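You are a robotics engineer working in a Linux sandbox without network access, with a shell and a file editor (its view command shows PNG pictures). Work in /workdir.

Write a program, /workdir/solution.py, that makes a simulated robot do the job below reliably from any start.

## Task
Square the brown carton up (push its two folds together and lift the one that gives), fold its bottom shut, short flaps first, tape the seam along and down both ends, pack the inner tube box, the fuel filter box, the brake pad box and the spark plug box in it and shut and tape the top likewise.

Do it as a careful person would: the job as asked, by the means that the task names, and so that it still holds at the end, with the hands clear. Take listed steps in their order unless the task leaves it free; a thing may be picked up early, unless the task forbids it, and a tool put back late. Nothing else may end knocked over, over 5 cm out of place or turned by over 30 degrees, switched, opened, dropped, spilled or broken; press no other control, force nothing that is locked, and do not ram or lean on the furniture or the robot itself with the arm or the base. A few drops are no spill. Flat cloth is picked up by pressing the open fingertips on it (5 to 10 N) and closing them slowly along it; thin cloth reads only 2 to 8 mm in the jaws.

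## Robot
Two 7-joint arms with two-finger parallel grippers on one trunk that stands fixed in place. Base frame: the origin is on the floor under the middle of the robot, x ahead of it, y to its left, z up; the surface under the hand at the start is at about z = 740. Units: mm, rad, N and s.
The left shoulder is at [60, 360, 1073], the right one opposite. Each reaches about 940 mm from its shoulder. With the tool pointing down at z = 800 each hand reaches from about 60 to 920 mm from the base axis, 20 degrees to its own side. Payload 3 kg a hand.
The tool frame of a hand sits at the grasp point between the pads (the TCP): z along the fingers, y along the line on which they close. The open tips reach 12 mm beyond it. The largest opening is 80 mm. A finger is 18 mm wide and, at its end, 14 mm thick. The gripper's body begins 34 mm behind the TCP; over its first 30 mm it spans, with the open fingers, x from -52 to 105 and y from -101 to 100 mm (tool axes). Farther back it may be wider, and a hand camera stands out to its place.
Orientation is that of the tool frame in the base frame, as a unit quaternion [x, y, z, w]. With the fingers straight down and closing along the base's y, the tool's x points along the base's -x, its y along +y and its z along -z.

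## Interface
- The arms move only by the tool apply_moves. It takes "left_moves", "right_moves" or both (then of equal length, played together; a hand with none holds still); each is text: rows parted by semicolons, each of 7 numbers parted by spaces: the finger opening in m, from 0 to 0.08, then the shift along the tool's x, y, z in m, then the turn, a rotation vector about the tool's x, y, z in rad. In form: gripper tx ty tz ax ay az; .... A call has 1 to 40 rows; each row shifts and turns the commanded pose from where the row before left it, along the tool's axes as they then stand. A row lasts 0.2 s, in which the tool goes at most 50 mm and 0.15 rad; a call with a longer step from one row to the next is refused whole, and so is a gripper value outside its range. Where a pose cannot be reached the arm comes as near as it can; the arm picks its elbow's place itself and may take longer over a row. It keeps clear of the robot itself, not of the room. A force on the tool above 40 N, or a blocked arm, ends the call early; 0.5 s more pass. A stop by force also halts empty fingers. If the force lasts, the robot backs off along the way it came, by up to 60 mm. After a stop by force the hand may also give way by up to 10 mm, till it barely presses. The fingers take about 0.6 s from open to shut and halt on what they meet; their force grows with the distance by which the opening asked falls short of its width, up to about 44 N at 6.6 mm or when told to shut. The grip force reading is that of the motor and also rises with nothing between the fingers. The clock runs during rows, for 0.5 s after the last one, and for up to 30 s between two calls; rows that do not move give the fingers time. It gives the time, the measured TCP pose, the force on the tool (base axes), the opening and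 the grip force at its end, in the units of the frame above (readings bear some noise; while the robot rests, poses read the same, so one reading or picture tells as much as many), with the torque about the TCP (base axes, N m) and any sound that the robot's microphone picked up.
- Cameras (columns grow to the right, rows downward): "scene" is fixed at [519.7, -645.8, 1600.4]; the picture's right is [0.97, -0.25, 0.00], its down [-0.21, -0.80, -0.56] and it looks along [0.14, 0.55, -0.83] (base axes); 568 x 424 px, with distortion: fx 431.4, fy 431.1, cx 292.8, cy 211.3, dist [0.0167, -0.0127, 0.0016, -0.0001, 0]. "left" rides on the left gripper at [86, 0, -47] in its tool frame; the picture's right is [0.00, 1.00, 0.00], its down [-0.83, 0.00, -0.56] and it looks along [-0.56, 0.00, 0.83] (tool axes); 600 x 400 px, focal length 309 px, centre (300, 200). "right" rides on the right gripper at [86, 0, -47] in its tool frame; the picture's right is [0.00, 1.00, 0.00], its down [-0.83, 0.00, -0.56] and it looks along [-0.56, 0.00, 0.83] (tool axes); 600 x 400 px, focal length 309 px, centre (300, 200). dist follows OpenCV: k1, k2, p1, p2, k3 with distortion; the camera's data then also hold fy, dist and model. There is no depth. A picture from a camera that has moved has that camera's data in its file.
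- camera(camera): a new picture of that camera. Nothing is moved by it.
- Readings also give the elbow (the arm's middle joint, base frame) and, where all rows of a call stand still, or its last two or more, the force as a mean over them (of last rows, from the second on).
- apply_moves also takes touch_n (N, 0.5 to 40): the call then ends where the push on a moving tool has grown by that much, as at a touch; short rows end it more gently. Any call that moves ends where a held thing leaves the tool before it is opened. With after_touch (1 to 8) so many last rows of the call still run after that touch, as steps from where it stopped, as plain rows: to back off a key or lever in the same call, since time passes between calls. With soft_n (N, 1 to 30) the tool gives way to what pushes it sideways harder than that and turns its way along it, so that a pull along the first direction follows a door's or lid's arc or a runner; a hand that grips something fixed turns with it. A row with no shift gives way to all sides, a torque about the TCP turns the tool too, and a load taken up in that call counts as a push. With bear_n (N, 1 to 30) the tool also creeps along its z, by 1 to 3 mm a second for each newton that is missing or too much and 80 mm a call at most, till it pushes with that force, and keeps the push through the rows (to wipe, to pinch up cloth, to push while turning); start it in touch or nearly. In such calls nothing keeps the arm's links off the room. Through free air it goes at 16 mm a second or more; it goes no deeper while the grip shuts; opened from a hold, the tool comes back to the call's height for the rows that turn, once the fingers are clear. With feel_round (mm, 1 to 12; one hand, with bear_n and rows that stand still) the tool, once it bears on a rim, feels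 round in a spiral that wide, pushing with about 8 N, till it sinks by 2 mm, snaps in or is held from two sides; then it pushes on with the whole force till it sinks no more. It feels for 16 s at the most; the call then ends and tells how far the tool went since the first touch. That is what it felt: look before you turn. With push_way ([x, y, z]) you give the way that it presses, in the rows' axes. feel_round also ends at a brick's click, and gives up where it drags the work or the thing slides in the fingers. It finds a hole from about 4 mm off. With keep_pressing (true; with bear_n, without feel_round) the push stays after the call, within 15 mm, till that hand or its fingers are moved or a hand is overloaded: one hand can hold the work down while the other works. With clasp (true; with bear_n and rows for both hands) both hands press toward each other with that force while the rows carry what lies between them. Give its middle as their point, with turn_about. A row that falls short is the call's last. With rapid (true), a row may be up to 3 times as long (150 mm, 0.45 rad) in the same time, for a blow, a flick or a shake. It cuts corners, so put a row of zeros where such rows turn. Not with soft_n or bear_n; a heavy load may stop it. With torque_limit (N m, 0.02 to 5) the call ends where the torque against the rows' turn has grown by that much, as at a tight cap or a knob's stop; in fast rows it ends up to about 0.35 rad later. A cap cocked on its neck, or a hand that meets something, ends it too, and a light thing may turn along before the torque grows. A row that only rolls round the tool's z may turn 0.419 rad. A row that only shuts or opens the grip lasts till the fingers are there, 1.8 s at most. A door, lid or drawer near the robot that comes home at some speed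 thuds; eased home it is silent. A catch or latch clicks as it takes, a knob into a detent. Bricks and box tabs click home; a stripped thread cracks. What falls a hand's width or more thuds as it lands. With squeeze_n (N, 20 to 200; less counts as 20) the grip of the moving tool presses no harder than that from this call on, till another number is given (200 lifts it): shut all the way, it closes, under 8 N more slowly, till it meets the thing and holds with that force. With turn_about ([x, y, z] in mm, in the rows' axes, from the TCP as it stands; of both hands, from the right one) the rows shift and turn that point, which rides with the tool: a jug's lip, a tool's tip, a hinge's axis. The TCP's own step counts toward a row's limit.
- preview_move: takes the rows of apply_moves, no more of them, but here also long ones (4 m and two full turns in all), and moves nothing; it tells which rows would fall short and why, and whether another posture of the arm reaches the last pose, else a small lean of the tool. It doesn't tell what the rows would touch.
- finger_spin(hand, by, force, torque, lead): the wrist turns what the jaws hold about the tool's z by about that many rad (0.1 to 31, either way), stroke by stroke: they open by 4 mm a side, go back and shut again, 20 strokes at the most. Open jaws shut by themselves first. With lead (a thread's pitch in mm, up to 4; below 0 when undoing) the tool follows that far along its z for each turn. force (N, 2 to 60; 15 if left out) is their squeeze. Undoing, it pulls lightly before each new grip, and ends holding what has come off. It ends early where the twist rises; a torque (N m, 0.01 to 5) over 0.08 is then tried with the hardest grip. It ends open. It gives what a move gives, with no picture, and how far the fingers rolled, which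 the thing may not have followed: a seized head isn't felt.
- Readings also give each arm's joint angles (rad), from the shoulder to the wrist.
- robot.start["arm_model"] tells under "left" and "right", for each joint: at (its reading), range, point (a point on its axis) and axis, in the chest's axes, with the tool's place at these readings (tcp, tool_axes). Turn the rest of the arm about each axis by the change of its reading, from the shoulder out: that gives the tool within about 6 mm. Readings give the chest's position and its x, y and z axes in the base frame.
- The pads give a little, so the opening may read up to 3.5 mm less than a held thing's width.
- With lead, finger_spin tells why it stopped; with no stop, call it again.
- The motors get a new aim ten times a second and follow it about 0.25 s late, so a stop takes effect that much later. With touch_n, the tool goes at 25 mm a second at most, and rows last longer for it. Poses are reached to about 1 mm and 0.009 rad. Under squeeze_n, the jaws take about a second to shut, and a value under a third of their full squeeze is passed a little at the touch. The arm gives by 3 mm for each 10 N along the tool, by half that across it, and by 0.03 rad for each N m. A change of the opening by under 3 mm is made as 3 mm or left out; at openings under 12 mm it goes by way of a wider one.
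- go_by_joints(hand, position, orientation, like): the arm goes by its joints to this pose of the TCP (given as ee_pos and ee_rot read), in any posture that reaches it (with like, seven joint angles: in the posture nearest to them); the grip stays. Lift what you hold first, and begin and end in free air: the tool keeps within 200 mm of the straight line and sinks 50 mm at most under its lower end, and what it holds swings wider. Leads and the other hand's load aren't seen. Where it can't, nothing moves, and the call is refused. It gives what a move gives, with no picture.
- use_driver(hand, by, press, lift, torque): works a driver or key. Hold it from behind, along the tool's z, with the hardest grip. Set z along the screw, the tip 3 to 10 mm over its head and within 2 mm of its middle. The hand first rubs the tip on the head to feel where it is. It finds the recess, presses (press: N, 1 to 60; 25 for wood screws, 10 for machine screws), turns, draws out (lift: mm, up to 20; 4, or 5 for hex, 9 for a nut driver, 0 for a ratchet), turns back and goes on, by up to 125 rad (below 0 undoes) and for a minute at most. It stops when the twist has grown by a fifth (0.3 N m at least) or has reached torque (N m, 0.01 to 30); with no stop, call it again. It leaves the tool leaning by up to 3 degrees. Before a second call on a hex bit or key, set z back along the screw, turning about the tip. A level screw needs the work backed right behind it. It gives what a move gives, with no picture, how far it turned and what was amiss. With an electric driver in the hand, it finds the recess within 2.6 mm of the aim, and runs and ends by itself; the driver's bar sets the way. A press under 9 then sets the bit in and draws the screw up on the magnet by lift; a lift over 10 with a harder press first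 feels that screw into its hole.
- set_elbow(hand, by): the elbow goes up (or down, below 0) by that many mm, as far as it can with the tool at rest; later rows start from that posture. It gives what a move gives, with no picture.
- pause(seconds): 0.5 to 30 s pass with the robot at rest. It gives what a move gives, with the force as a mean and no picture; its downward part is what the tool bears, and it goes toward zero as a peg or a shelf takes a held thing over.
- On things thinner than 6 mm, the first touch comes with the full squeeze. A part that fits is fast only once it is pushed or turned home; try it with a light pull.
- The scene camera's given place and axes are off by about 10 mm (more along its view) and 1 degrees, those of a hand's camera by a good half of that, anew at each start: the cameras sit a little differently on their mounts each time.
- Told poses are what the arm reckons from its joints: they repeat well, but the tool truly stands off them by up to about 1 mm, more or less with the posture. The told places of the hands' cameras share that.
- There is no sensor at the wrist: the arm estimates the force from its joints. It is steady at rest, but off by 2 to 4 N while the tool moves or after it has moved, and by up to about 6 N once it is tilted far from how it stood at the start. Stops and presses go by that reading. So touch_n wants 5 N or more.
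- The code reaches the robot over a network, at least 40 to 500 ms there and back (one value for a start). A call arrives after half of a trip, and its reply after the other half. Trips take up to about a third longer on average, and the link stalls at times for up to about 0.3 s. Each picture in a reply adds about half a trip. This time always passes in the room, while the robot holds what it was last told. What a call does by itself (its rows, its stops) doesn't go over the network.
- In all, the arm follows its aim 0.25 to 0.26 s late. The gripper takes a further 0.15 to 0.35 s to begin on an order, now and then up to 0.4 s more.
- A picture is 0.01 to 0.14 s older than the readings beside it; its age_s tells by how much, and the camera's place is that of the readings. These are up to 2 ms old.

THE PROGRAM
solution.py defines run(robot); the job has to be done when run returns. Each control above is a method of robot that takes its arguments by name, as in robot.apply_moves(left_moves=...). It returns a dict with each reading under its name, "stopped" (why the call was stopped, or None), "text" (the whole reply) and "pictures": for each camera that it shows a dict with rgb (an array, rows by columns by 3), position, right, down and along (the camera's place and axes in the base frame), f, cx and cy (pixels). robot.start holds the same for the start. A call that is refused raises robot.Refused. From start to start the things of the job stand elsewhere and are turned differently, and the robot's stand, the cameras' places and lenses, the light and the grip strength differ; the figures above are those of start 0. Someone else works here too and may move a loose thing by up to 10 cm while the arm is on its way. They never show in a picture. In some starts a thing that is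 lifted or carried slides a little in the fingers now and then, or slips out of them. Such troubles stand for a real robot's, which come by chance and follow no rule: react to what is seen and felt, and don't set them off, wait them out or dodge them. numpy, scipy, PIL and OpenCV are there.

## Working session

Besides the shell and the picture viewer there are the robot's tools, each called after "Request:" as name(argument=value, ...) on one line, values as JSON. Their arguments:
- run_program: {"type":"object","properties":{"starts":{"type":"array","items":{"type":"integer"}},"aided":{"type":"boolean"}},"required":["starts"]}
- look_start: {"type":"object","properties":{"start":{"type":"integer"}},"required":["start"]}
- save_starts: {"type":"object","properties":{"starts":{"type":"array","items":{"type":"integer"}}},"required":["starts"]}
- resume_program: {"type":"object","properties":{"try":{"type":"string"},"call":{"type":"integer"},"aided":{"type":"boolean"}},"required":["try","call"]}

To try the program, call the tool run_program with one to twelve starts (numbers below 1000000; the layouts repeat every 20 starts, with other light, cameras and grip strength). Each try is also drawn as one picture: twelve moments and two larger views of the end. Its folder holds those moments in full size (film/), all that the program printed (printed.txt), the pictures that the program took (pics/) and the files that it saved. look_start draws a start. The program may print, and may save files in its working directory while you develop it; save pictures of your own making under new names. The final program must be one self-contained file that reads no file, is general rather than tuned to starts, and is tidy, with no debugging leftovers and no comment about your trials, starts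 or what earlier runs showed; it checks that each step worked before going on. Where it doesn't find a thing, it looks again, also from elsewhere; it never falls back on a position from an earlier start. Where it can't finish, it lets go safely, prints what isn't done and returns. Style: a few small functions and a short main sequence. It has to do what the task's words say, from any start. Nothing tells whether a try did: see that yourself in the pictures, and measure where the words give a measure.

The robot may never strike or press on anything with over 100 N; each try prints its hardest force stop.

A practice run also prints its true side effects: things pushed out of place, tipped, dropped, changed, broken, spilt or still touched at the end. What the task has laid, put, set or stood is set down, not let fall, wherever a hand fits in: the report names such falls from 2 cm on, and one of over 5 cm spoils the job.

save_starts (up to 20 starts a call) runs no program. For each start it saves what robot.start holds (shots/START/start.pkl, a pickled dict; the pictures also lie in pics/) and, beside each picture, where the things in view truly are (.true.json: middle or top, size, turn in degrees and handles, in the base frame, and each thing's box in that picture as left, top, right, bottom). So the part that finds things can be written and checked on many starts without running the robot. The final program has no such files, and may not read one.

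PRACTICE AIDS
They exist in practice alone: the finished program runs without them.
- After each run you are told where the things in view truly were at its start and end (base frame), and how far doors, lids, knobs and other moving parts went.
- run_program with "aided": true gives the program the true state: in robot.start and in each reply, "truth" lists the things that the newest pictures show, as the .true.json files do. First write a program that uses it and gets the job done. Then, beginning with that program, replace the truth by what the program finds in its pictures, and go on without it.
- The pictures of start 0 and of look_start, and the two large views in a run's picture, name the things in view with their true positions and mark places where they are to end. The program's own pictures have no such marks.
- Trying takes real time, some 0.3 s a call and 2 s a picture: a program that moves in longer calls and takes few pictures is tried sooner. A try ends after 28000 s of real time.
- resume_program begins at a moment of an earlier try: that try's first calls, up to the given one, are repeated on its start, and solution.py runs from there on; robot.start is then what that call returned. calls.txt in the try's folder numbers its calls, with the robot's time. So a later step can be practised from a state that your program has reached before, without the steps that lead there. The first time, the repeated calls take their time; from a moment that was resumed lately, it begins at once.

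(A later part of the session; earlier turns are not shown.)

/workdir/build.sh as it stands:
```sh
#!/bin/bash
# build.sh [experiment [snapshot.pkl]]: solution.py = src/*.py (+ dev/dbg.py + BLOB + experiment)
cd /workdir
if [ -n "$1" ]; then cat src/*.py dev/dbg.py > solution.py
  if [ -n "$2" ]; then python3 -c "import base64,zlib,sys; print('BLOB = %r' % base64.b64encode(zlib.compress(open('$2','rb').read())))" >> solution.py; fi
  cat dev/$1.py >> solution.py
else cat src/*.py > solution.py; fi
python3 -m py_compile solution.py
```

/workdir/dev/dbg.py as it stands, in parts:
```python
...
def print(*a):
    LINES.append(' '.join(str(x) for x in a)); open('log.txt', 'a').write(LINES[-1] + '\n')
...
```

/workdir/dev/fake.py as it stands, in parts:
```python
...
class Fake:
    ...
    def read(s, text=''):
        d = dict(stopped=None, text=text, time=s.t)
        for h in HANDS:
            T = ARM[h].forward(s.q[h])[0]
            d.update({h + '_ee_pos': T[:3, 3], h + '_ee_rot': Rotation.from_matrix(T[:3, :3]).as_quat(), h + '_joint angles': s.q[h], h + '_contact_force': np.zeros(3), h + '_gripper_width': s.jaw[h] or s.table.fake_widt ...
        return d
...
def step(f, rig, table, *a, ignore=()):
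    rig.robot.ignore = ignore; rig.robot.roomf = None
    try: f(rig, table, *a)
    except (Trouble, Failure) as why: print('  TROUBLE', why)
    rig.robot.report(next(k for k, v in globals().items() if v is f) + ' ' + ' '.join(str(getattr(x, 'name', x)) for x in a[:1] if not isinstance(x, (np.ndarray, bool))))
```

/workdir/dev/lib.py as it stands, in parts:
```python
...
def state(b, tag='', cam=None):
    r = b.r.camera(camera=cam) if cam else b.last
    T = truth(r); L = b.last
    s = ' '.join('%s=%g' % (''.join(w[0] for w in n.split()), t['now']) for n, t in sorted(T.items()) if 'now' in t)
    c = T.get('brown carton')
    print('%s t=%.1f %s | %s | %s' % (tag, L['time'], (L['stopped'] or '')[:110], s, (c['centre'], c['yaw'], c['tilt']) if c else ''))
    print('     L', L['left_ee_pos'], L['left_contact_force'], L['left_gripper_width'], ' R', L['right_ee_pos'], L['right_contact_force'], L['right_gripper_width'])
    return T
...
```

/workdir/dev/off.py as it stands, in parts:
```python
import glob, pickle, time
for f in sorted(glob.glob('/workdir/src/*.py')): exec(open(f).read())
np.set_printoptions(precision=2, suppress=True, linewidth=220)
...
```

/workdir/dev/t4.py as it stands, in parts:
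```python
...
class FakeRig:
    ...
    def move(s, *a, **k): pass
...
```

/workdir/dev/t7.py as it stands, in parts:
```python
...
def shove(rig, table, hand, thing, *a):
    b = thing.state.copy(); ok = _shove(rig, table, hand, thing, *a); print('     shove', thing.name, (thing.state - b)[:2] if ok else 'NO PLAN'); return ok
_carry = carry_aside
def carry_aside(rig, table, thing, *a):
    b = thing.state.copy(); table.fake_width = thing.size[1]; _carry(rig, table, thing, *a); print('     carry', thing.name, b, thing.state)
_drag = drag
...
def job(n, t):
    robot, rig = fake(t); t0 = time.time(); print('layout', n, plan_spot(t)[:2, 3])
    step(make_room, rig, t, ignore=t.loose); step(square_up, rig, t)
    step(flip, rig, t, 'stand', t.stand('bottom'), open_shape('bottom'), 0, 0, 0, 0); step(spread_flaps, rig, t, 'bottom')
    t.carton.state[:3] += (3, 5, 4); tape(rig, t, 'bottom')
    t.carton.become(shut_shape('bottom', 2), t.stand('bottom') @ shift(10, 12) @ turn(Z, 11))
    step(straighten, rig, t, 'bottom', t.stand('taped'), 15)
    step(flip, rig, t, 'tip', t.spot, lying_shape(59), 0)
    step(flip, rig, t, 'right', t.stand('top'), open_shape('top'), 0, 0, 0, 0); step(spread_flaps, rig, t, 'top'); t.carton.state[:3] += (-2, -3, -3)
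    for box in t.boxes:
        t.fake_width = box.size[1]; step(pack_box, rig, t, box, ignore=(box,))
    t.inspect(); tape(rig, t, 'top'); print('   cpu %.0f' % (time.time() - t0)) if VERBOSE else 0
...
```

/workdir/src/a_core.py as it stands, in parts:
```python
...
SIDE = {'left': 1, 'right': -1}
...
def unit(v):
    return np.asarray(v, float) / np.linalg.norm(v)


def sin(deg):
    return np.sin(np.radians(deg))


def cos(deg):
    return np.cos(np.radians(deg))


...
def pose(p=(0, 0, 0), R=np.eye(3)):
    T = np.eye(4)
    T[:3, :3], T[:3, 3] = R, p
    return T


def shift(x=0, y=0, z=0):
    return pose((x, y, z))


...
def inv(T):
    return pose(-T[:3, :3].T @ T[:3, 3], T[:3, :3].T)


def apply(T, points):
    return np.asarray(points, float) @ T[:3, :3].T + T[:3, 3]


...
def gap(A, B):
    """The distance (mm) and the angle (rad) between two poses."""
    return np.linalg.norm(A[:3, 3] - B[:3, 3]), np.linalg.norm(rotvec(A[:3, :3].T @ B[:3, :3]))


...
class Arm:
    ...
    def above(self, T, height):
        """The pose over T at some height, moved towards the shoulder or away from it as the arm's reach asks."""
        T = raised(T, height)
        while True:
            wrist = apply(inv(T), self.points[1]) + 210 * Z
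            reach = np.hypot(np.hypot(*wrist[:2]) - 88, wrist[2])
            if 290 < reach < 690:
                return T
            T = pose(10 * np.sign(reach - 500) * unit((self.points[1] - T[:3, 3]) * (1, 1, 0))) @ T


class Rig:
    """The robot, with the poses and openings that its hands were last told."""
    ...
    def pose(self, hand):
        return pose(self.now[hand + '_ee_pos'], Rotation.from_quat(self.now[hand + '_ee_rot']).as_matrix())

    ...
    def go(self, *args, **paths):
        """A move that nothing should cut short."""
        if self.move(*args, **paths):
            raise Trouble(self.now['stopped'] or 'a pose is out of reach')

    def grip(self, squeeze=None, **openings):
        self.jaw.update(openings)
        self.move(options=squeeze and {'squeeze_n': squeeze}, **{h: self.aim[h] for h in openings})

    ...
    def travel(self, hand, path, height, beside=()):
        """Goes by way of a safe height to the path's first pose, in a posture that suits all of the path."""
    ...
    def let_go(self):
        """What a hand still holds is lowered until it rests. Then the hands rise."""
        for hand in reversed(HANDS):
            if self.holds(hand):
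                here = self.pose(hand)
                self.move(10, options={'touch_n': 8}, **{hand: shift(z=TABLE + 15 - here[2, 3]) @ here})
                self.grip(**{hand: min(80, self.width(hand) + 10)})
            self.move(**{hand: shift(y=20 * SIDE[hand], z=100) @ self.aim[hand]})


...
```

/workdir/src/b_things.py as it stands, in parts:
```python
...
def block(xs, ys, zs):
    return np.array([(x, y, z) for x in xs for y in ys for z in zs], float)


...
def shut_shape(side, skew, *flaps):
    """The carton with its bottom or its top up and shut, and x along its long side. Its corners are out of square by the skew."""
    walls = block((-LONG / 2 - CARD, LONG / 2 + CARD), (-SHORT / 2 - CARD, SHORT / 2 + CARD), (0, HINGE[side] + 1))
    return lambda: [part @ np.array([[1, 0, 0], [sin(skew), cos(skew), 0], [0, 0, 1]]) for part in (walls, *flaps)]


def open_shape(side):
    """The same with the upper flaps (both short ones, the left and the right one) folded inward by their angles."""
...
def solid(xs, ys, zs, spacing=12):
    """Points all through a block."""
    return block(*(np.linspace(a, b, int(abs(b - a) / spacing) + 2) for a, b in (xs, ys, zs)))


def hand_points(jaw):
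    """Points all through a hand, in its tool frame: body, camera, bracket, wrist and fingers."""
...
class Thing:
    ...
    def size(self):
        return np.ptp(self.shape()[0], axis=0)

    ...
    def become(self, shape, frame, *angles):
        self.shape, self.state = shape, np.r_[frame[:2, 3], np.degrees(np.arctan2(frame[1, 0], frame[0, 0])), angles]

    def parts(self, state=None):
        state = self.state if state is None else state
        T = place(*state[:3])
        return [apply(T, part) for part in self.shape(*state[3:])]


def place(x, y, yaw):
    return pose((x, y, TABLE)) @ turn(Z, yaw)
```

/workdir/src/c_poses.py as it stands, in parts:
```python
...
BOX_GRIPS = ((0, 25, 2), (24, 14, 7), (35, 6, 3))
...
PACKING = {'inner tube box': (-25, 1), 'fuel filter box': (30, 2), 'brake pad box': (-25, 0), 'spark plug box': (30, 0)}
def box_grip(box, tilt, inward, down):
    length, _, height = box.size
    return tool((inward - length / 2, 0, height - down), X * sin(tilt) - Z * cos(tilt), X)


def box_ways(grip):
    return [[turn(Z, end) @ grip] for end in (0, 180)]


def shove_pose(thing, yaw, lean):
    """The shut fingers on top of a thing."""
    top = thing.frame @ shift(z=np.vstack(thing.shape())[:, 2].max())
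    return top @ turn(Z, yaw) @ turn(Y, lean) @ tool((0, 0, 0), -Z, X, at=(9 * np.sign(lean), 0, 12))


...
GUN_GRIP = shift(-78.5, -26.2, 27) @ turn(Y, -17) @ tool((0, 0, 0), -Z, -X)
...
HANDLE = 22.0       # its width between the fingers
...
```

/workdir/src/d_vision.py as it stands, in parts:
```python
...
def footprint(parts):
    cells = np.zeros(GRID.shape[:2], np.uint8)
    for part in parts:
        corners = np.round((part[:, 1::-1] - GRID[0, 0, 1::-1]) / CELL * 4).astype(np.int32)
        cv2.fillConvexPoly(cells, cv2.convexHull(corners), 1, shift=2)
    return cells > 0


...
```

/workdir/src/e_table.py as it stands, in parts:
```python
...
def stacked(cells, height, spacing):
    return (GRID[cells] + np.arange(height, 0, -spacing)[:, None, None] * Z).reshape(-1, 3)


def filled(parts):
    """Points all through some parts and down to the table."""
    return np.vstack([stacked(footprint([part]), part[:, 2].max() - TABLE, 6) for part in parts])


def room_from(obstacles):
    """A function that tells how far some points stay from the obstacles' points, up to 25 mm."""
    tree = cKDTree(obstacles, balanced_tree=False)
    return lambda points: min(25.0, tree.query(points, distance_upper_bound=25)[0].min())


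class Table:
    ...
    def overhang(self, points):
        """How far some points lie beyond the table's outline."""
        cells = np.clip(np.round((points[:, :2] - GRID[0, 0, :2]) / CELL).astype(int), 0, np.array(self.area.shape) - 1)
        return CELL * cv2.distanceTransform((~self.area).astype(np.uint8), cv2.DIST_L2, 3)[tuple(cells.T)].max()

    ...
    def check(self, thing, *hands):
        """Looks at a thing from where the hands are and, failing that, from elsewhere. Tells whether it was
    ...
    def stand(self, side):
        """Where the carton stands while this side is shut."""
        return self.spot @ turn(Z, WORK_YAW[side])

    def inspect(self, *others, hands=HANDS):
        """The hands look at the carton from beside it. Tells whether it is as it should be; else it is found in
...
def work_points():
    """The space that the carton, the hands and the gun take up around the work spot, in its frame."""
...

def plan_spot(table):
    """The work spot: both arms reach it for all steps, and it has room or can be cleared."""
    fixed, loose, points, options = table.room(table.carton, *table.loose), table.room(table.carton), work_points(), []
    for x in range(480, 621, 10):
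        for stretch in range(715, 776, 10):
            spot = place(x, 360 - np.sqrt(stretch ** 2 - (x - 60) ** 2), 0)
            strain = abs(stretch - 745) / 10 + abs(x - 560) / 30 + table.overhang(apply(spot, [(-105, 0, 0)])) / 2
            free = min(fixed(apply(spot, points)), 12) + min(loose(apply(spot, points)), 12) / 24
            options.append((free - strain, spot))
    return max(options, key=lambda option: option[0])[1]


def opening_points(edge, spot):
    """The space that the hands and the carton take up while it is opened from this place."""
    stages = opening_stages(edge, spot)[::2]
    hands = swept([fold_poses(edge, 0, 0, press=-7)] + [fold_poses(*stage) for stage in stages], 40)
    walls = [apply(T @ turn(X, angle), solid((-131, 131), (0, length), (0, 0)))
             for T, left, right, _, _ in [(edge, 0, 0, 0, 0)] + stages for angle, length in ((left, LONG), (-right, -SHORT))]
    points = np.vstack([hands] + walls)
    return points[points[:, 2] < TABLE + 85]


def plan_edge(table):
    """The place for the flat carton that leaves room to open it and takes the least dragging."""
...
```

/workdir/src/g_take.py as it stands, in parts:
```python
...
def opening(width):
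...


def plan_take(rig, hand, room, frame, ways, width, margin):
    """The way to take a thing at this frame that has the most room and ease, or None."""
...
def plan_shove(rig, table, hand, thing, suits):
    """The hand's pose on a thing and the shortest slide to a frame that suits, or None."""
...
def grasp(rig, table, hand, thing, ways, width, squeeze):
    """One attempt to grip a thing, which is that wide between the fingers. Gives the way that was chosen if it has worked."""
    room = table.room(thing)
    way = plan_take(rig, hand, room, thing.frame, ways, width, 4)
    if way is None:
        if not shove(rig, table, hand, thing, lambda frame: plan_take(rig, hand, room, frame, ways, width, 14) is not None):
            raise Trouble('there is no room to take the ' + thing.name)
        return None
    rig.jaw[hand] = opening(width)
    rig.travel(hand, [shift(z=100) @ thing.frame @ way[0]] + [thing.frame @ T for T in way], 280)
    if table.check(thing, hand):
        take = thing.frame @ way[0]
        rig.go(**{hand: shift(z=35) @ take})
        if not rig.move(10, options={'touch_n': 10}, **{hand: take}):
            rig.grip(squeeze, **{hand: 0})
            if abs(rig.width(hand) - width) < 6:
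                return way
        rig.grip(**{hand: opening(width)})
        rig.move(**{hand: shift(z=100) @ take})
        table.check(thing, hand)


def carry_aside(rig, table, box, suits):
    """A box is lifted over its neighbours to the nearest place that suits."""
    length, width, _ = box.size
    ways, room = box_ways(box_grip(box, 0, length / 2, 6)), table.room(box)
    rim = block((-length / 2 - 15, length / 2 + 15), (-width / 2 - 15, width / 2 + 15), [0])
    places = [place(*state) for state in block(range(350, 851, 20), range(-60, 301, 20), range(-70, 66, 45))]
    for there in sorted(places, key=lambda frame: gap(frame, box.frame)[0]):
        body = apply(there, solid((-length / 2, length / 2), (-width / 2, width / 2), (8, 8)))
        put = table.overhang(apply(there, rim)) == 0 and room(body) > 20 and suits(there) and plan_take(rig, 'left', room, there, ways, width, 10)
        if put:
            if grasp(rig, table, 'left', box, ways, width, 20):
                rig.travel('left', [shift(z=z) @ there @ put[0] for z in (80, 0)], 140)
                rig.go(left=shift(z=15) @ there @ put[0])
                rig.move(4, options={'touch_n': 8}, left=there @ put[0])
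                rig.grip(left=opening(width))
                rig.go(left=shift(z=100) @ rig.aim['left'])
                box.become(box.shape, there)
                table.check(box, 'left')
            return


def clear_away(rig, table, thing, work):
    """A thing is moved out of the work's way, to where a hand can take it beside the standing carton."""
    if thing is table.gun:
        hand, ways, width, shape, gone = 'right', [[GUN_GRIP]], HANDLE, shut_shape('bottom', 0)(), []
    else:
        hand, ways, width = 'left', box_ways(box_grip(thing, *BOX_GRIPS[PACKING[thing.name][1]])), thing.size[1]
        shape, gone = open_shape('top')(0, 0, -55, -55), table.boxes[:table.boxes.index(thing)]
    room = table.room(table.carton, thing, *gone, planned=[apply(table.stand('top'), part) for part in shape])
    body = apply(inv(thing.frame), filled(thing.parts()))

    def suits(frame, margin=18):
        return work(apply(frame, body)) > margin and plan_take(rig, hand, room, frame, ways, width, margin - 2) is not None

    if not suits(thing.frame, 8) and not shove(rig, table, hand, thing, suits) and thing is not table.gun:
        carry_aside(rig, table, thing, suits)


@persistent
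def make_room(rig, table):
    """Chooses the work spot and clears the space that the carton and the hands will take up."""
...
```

View /workdir/v/a.png

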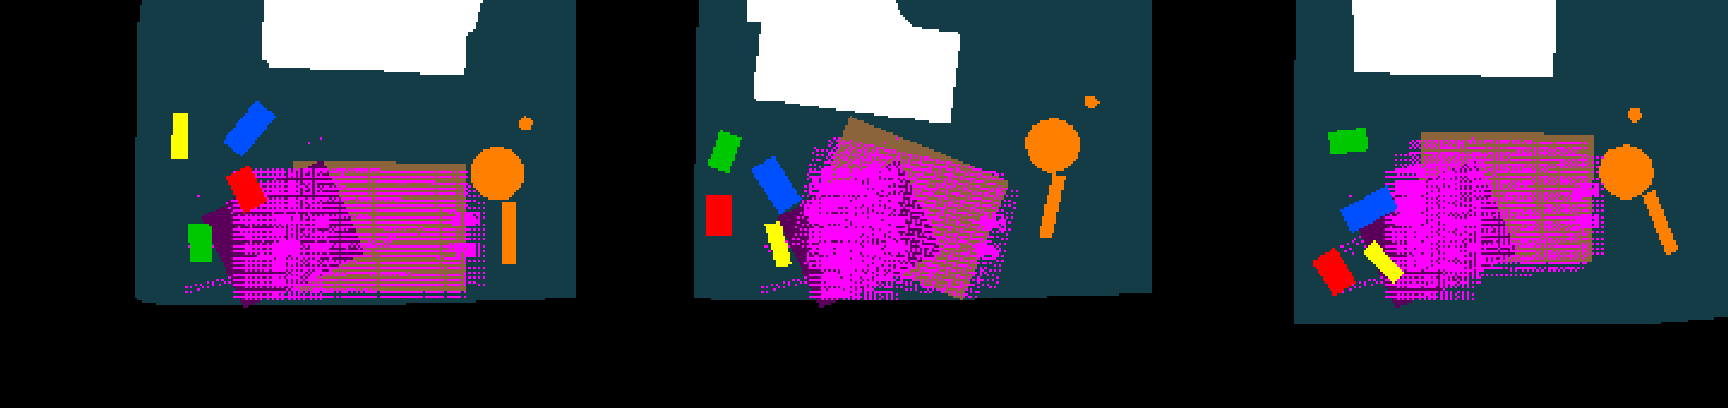

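```bash
cd /workdir && python3 - <<'E'
exec(open('/dev/stdin').read()) if 0 else None
def edit(p, *pairs):
    p='/workdir/src/'+p; s=open(p).read()
    for a,b in pairs:
        assert a in s, (p, a)
        s=s.replace(a,b)
    open(p,'w').write(s)
def between(p, a, b, new):
    p='/workdir/src/'+p; s=open(p).read(); i=s.index(a); j=s.index(b, i) if b else len(s)
    open(p,'w').write(s[:i]+new+s[j:])
open('/workdir/dev/ed.py','w').write('''def edit(p, *pairs):
    p='/workdir/src/'+p; s=open(p).read()
    for a,b in pairs:
        assert a in s, (p, a)
        s=s.replace(a,b)
    open(p,'w').write(s)
def between(p, a, b, new):
    p='/workdir/src/'+p; s=open(p).read(); i=s.index(a); j=s.index(b, i) if b else len(s)
    open(p,'w').write(s[:i]+new+s[j:])
''')
between('e_table.py', 'def plan_spot', 'def opening_points', '''def plan_spots(table):
    """Work spots that both arms reach for all steps: the best one, and then ever farther to the right."""
    room, points, options = table.room(table.carton, *table.loose), work_points(), []
    for x in range(490, 621, 10):
        for stretch in range(715, 776, 10):
            spot = place(x, 360 - np.sqrt(stretch ** 2 - (x - 60) ** 2), 0)
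            strain = abs(stretch - 745) / 10 + abs(x - 550) / 20 + table.overhang(apply(spot, [(-105, 0, 0)])) / 2
            options.append((min(room(apply(spot, points)), 12) - strain, spot))
    spots = []
    for _, spot in sorted(options, key=lambda option: -option[0]):
        if not spots or spot[1, 3] < spots[-1][1, 3] - 12:
            spots.append(spot)
    return spots[:3]


''')
between('g_take.py', 'def carry_aside', None, '''def carry_aside(rig, table, box, suits):
    """A box is lifted over its neighbours to the nearest frame that suits. Tells whether there is such a frame."""
    length, width, _ = box.size
    ways, room = box_ways(box_grip(box, 0, length / 2, 6)), table.room(box)
    rim, body = solid((-length / 2 - 10, length / 2 + 10), (-width / 2 - 10, width / 2 + 10), (0, 0), 200), solid(*np.c_[-box.size, box.size] / 2)
    places = [place(*state) for state in block(range(350, 851, 20), range(-60, 301, 20), range(-65, 90, 30))]
    there = next((frame for frame in sorted(places, key=lambda frame: gap(frame, box.frame)[0])
                  if table.overhang(apply(frame, rim)) == 0 and room(apply(frame, body)) > 15 and suits(frame)
                  and plan_take(rig, 'left', room, frame, ways, width, 8)), None)
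    if there is not None and grasp(rig, table, 'left', box, ways, width, 20):
        put = there @ plan_take(rig, 'left', room, there, ways, width, 0)[0]
        rig.travel('left', [shift(z=80) @ put, put], 140)
        rig.go(left=shift(z=15) @ put)
        rig.move(4, options={'touch_n': 8}, left=put)
        rig.grip(left=opening(width))
        rig.go(left=shift(z=100) @ put)
        box.become(box.shape, there)
        table.check(box, 'left')
    return there is not None


def place_test(rig, table, thing, work):
    """A function that tells whether a thing at some frame is out of the work's way and can be taken beside the standing carton."""
    if thing is table.gun:
        hand, ways, width, shape, gone = 'right', [[GUN_GRIP]], HANDLE, shut_shape('bottom', 0)(), []
    else:
        hand, ways, width = 'left', box_ways(box_grip(thing, *BOX_GRIPS[PACKING[thing.name][1]])), thing.size[1]
        shape, gone = open_shape('top')(0, 0, -55, -55), table.boxes[:table.boxes.index(thing)]
    room = table.room(table.carton, thing, *gone, planned=[apply(table.stand('top'), part) for part in shape])
    body = apply(inv(thing.frame), filled(thing.parts()))
    return lambda frame, margin=14: work(apply(frame, body)) > margin and plan_take(rig, hand, room, frame, ways, width, margin)


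def move_one_aside(rig, table, misplaced):
    """One of some things, each with its place's test, is slid or else carried to where the test is passed."""
    return any(shove(rig, table, 'right' if thing is table.gun else 'left', thing, suits) for thing, suits in misplaced) \\
        or any(carry_aside(rig, table, thing, suits) for thing, suits in misplaced if thing is not table.gun)


@persistent
def make_room(rig, table):
    """Chooses a work spot that can be cleared for the carton and the hands, and clears it."""
    for table.spot in plan_spots(table):
        work = room_from(np.vstack([apply(table.spot, work_points()), opening_points(plan_edge(table), table.spot)]))
        for _ in range(10):
            tests = [(thing, place_test(rig, table, thing, work)) for thing in sorted(table.loose, key=lambda thing: -gap(thing.frame, table.spot)[0])]
            misplaced = [(thing, suits) for thing, suits in tests if not suits(thing.frame, 7)]
            table.home = table.gun.frame
            if not misplaced:
                return
            if not move_one_aside(rig, table, misplaced):
                break
''')
edit('g_take.py', ("lambda frame: plan_take(rig, hand, room, frame, ways, width, 14) is not None", "lambda frame: plan_take(rig, hand, room, frame, ways, width, 12)"))
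p='/workdir/dev/t7.py'; s=open(p).read()
s=s.replace("print('layout', n, plan_spot(t)[:2, 3])","print('layout', n)").replace("step(square_up, rig, t)","print('spot', t.spot[:2, 3].astype(int), '%.0fs' % (time.time() - t0)); step(square_up, rig, t)")
s=s.replace("print('     shove', thing.name, (thing.state - b)[:2] if ok else 'NO PLAN'); return ok","print('     shove', thing.name.split()[0], (thing.state - b)[:2].astype(int)) if ok else 0; return ok")
s=s.replace("_carry(rig, table, thing, *a); print('     carry', thing.name, b, thing.state)","ok = _carry(rig, table, thing, *a); print('     carry', thing.name.split()[0], thing.state.astype(int)) if ok else 0; return ok")
open(p,'w').write(s)
E
cat > dev/all.sh <<'E'
cd /workdir; (python3 dev/t7.py q 0 1 2 3 4 5 6 7 8 9 > /tmp/a.txt 2>&1 & python3 dev/t7.py q 10 11 12 13 14 15 16 17 18 19 > /tmp/b.txt 2>&1; wait); cat /tmp/a.txt /tmp/b.txt | cut -c1-150 | sed 's/^ *//; s/  */ /g' | uniq | tr '\n' ';' | sed 's/layout/\nL/g' | cut -c1-600
E
bash dev/all.sh
```

```text
Still running in the background as job /tmp/bash_jobs.1000/b3bcf65a6870 (pid 11444).
```

```bash
cd /workdir; ps aux | grep t7 | head -4 | cut -c1-150; cat /tmp/a.txt /tmp/b.txt | head -50
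```

```text
agent    11580  0.0  0.0   4320  2664 ?        S    02:57   0:00 grep t7
layout 10
     shove inner [ 91 -24]
spot [ 550 -201] 3s
layout 11
     shove tape [  9 -33]
     shove brake [-9 33]
     shove inner [56 56]
     shove spark [ 70 121]
spot [ 550 -201] 7s
     drag [-15.  15.   0.]
layout 12
spot [ 550 -201] 1s
layout 13
     shove tape [ 17 -30]
spot [ 550 -201] 6s
     drag [ 0. 15.  0.]
layout 14
     shove inner [56 32]
     shove fuel [ 9 33]
     carry spark [510 100  85]
spot [ 580 -173] 10s
layout 15
spot [ 530 -218] 2s
     drag [15.  0.  0.]
layout 16
     shove inner [14 14]
     shove spark [-10  17]
     carry spark [451 -77 -86]
     shove spark [-20  77]
spot [ 550 -201] 7s
layout 17
spot [ 550 -201] 1s
     drag [-15.   0.   0.]
layout 18
     shove inner [ 0 95]
     shove spark [149  40]
     shove inner [10 17]
spot [ 550 -201] 4s
     drag [-30.  15.  -0.]
layout 19
spot [ 550 -201] 1s
```

```bash
cd /workdir; kill -INT 11450; sleep 2; tail -25 /tmp/a.txt | cut -c1-160
```

```text
(no output)
```

```bash
cd /workdir; kill -- -11444 2>/dev/null; kill 11450 2>/dev/null; python3 - <<'E'
exec(open('/workdir/dev/ed.py').read())
edit('a_core.py', ('''        while True:
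            wrist = apply(inv(T), self.points[1]) + 210 * Z
            reach = np.hypot(np.hypot(*wrist[:2]) - 88, wrist[2])
            if 290 < reach < 690:
                return T
            T = pose(10 * np.sign(reach - 500) * unit((self.points[1] - T[:3, 3]) * (1, 1, 0))) @ T
''','''        for _ in range(30):
            wrist = apply(inv(T), self.points[1]) + 210 * Z
            reach = np.hypot(np.hypot(*wrist[:2]) - 88, wrist[2])
            if 290 < reach < 690:
                break
            T = pose(10 * np.sign(reach - 500) * unit((self.points[1] - T[:3, 3]) * (1, 1, 0))) @ T
        return T
'''), ('''            self.move(**{hand: shift(y=20 * SIDE[hand], z=100) @ self.aim[hand]})
''','''            self.move(**{hand: self.arm[hand].above(self.aim[hand], 300)})
'''))
E
sed -i 's/python3 dev/timeout 280 python3 -u dev/g' dev/all.sh; (timeout 200 python3 -u -X faulthandler dev/t7.py q 0 1 2 3 4 > /tmp/a.txt 2>&1 & timeout 200 python3 -u dev/t7.py q 5 6 7 8 9 > /tmp/b.txt 2>&1; wait); cat /tmp/a.txt /tmp/b.txt | cut -c1-150 | sed 's/^ *//; s/  */ /g' | uniq | tr '\n' ';' | sed 's/layout/\nL/g' | cut -c1-700
```

```text
L 0;shove spark [47 82];spot [ 550 -201] 2s;
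L 1;spot [ 550 -201] 1s;
L 2;shove tape [ 0 -50];spot [ 550 -201] 2s;
L 3;shove tape [ 9 -33];shove fuel [62 16];shove brake [40 69];shove fuel [ 0 20];
L 5;shove tape [-25 -43];spot [ 550 -201] 2s;drag [ 15. -15. 0.];
L 6;shove brake [12 48];spot [ 590 -163] 1s;
L 7;spot [ 550 -201] 1s;
L 8;spot [ 550 -201] 1s;drag [-15. 15. 0.];
L 9;shove spark [82 47];shove inner [106 28];spot [ 550 -201] 3s;drag [-30. 0. 0.];
```

```bash
cd /workdir; python3 - <<'E'
exec(open('/workdir/dev/ed.py').read())
between('g_take.py', 'def plan_shove', 'def shove(', '''def plan_shove(rig, table, hand, thing, suits):
    """The hand's pose on a thing and the shortest slide to a frame that suits, or None."""
    room, fist = table.room(thing), hand_points(0)
    body = stacked(footprint(thing.parts()), 10, 10)
    least = min(room(body), 6) - 2
    presses = [shove_pose(thing, yaw, lean) for lean in (0, 32, -32) for yaw in range(0, 360, 30)]
    presses = [press for press in presses if room(apply(press, fist)) > 5 and reach(rig, hand, press) > 0.15]
    for slide in (mm * np.array([cos(a), sin(a), 0]) for mm in range(20, 171, 15) for a in range(0, 360, 15) if presses):
        if table.overhang(thing.frame[None, :3, 3] + slide + 50 * unit(slide)) == 0 \\
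                and min(room(body + s * slide) for s in np.linspace(0.1, 1, 7)) >= least and suits(pose(slide) @ thing.frame):
            frees = [min(12, *(room(apply(press, fist) + s * slide) for s in (0, 0.5, 1))) for press in presses]
            for k in np.argsort(np.negative(frees), kind='stable')[:4]:
                if frees[k] > 5 and reach(rig, hand, presses[k], pose(slide) @ presses[k]) > 0.1:
                    return presses[k], slide


''')
E
bash dev/all.sh
```

```text
L 0;shove spark [47 82];spot [ 550 -201] 3s;
L 1;spot [ 550 -201] 1s;
L 2;shove tape [ 0 -50];spot [ 550 -201] 3s;
L 3;shove tape [ 9 -33];shove inner [19 5];shove fuel [62 16];shove brake [56 56];spot [ 550 -201] 10s;drag [-15. 0. 0.];
L 4;shove spark [-25 43];shove brake [20 0];spot [ 550 -201] 4s;
L 5;shove tape [-25 -43];spot [ 550 -201] 3s;drag [ 15. -15. 0.];
L 6;shove brake [12 48];spot [ 590 -163] 2s;
L 7;spot [ 550 -201] 1s;
L 8;spot [ 550 -201] 1s;drag [-15. 15. 0.];
L 9;shove spark [82 47];shove inner [106 28];spot [ 550 -201] 4s;drag [-30. 0. 0.];
L 10;shove inner [-121 69];spot [ 550 -201] 5s;
L 11;shove tape [ 9 -33];shove brake [-9 33];shove inner [56 56];shove spark [ 70 121];spot [ 550 -201] 11s;drag [-15. 15. 0.];
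L 12;spot [ 550 -201] 1s;
L 13;shove tape [ 17 -30];spot [ 550 -201] 6s;drag [ 0. 15. 0.];
L 14;shove fuel [ 9 33];carry inner [790 40 85];carry spark [510 100 85];spot [ 580 -173] 29s;
L 15;spot [ 530 -218] 2s;drag [15. 0. 0.];
L 16;shove inner [14 14];shove spark [-10 17];carry spark [451 -77 -86];shove spark [-20 77];spot [ 550 -201] 10s;
L 17;spot [ 550 -201] 1s;drag [-15. 0. 0.];
L 18;shove inner [ 0 95];shove spark [149 40];shove inner [10 17];spot [ 550 -201] 7s;drag [-30. 15. -0.];
L 19;spot [ 550 -201] 1s;
```

```bash
cd /workdir; sed -i "s/kind='stable')\[:4\]:/kind='stable'):/" src/g_take.py; ./build.sh full
```

```text
(no output)
```

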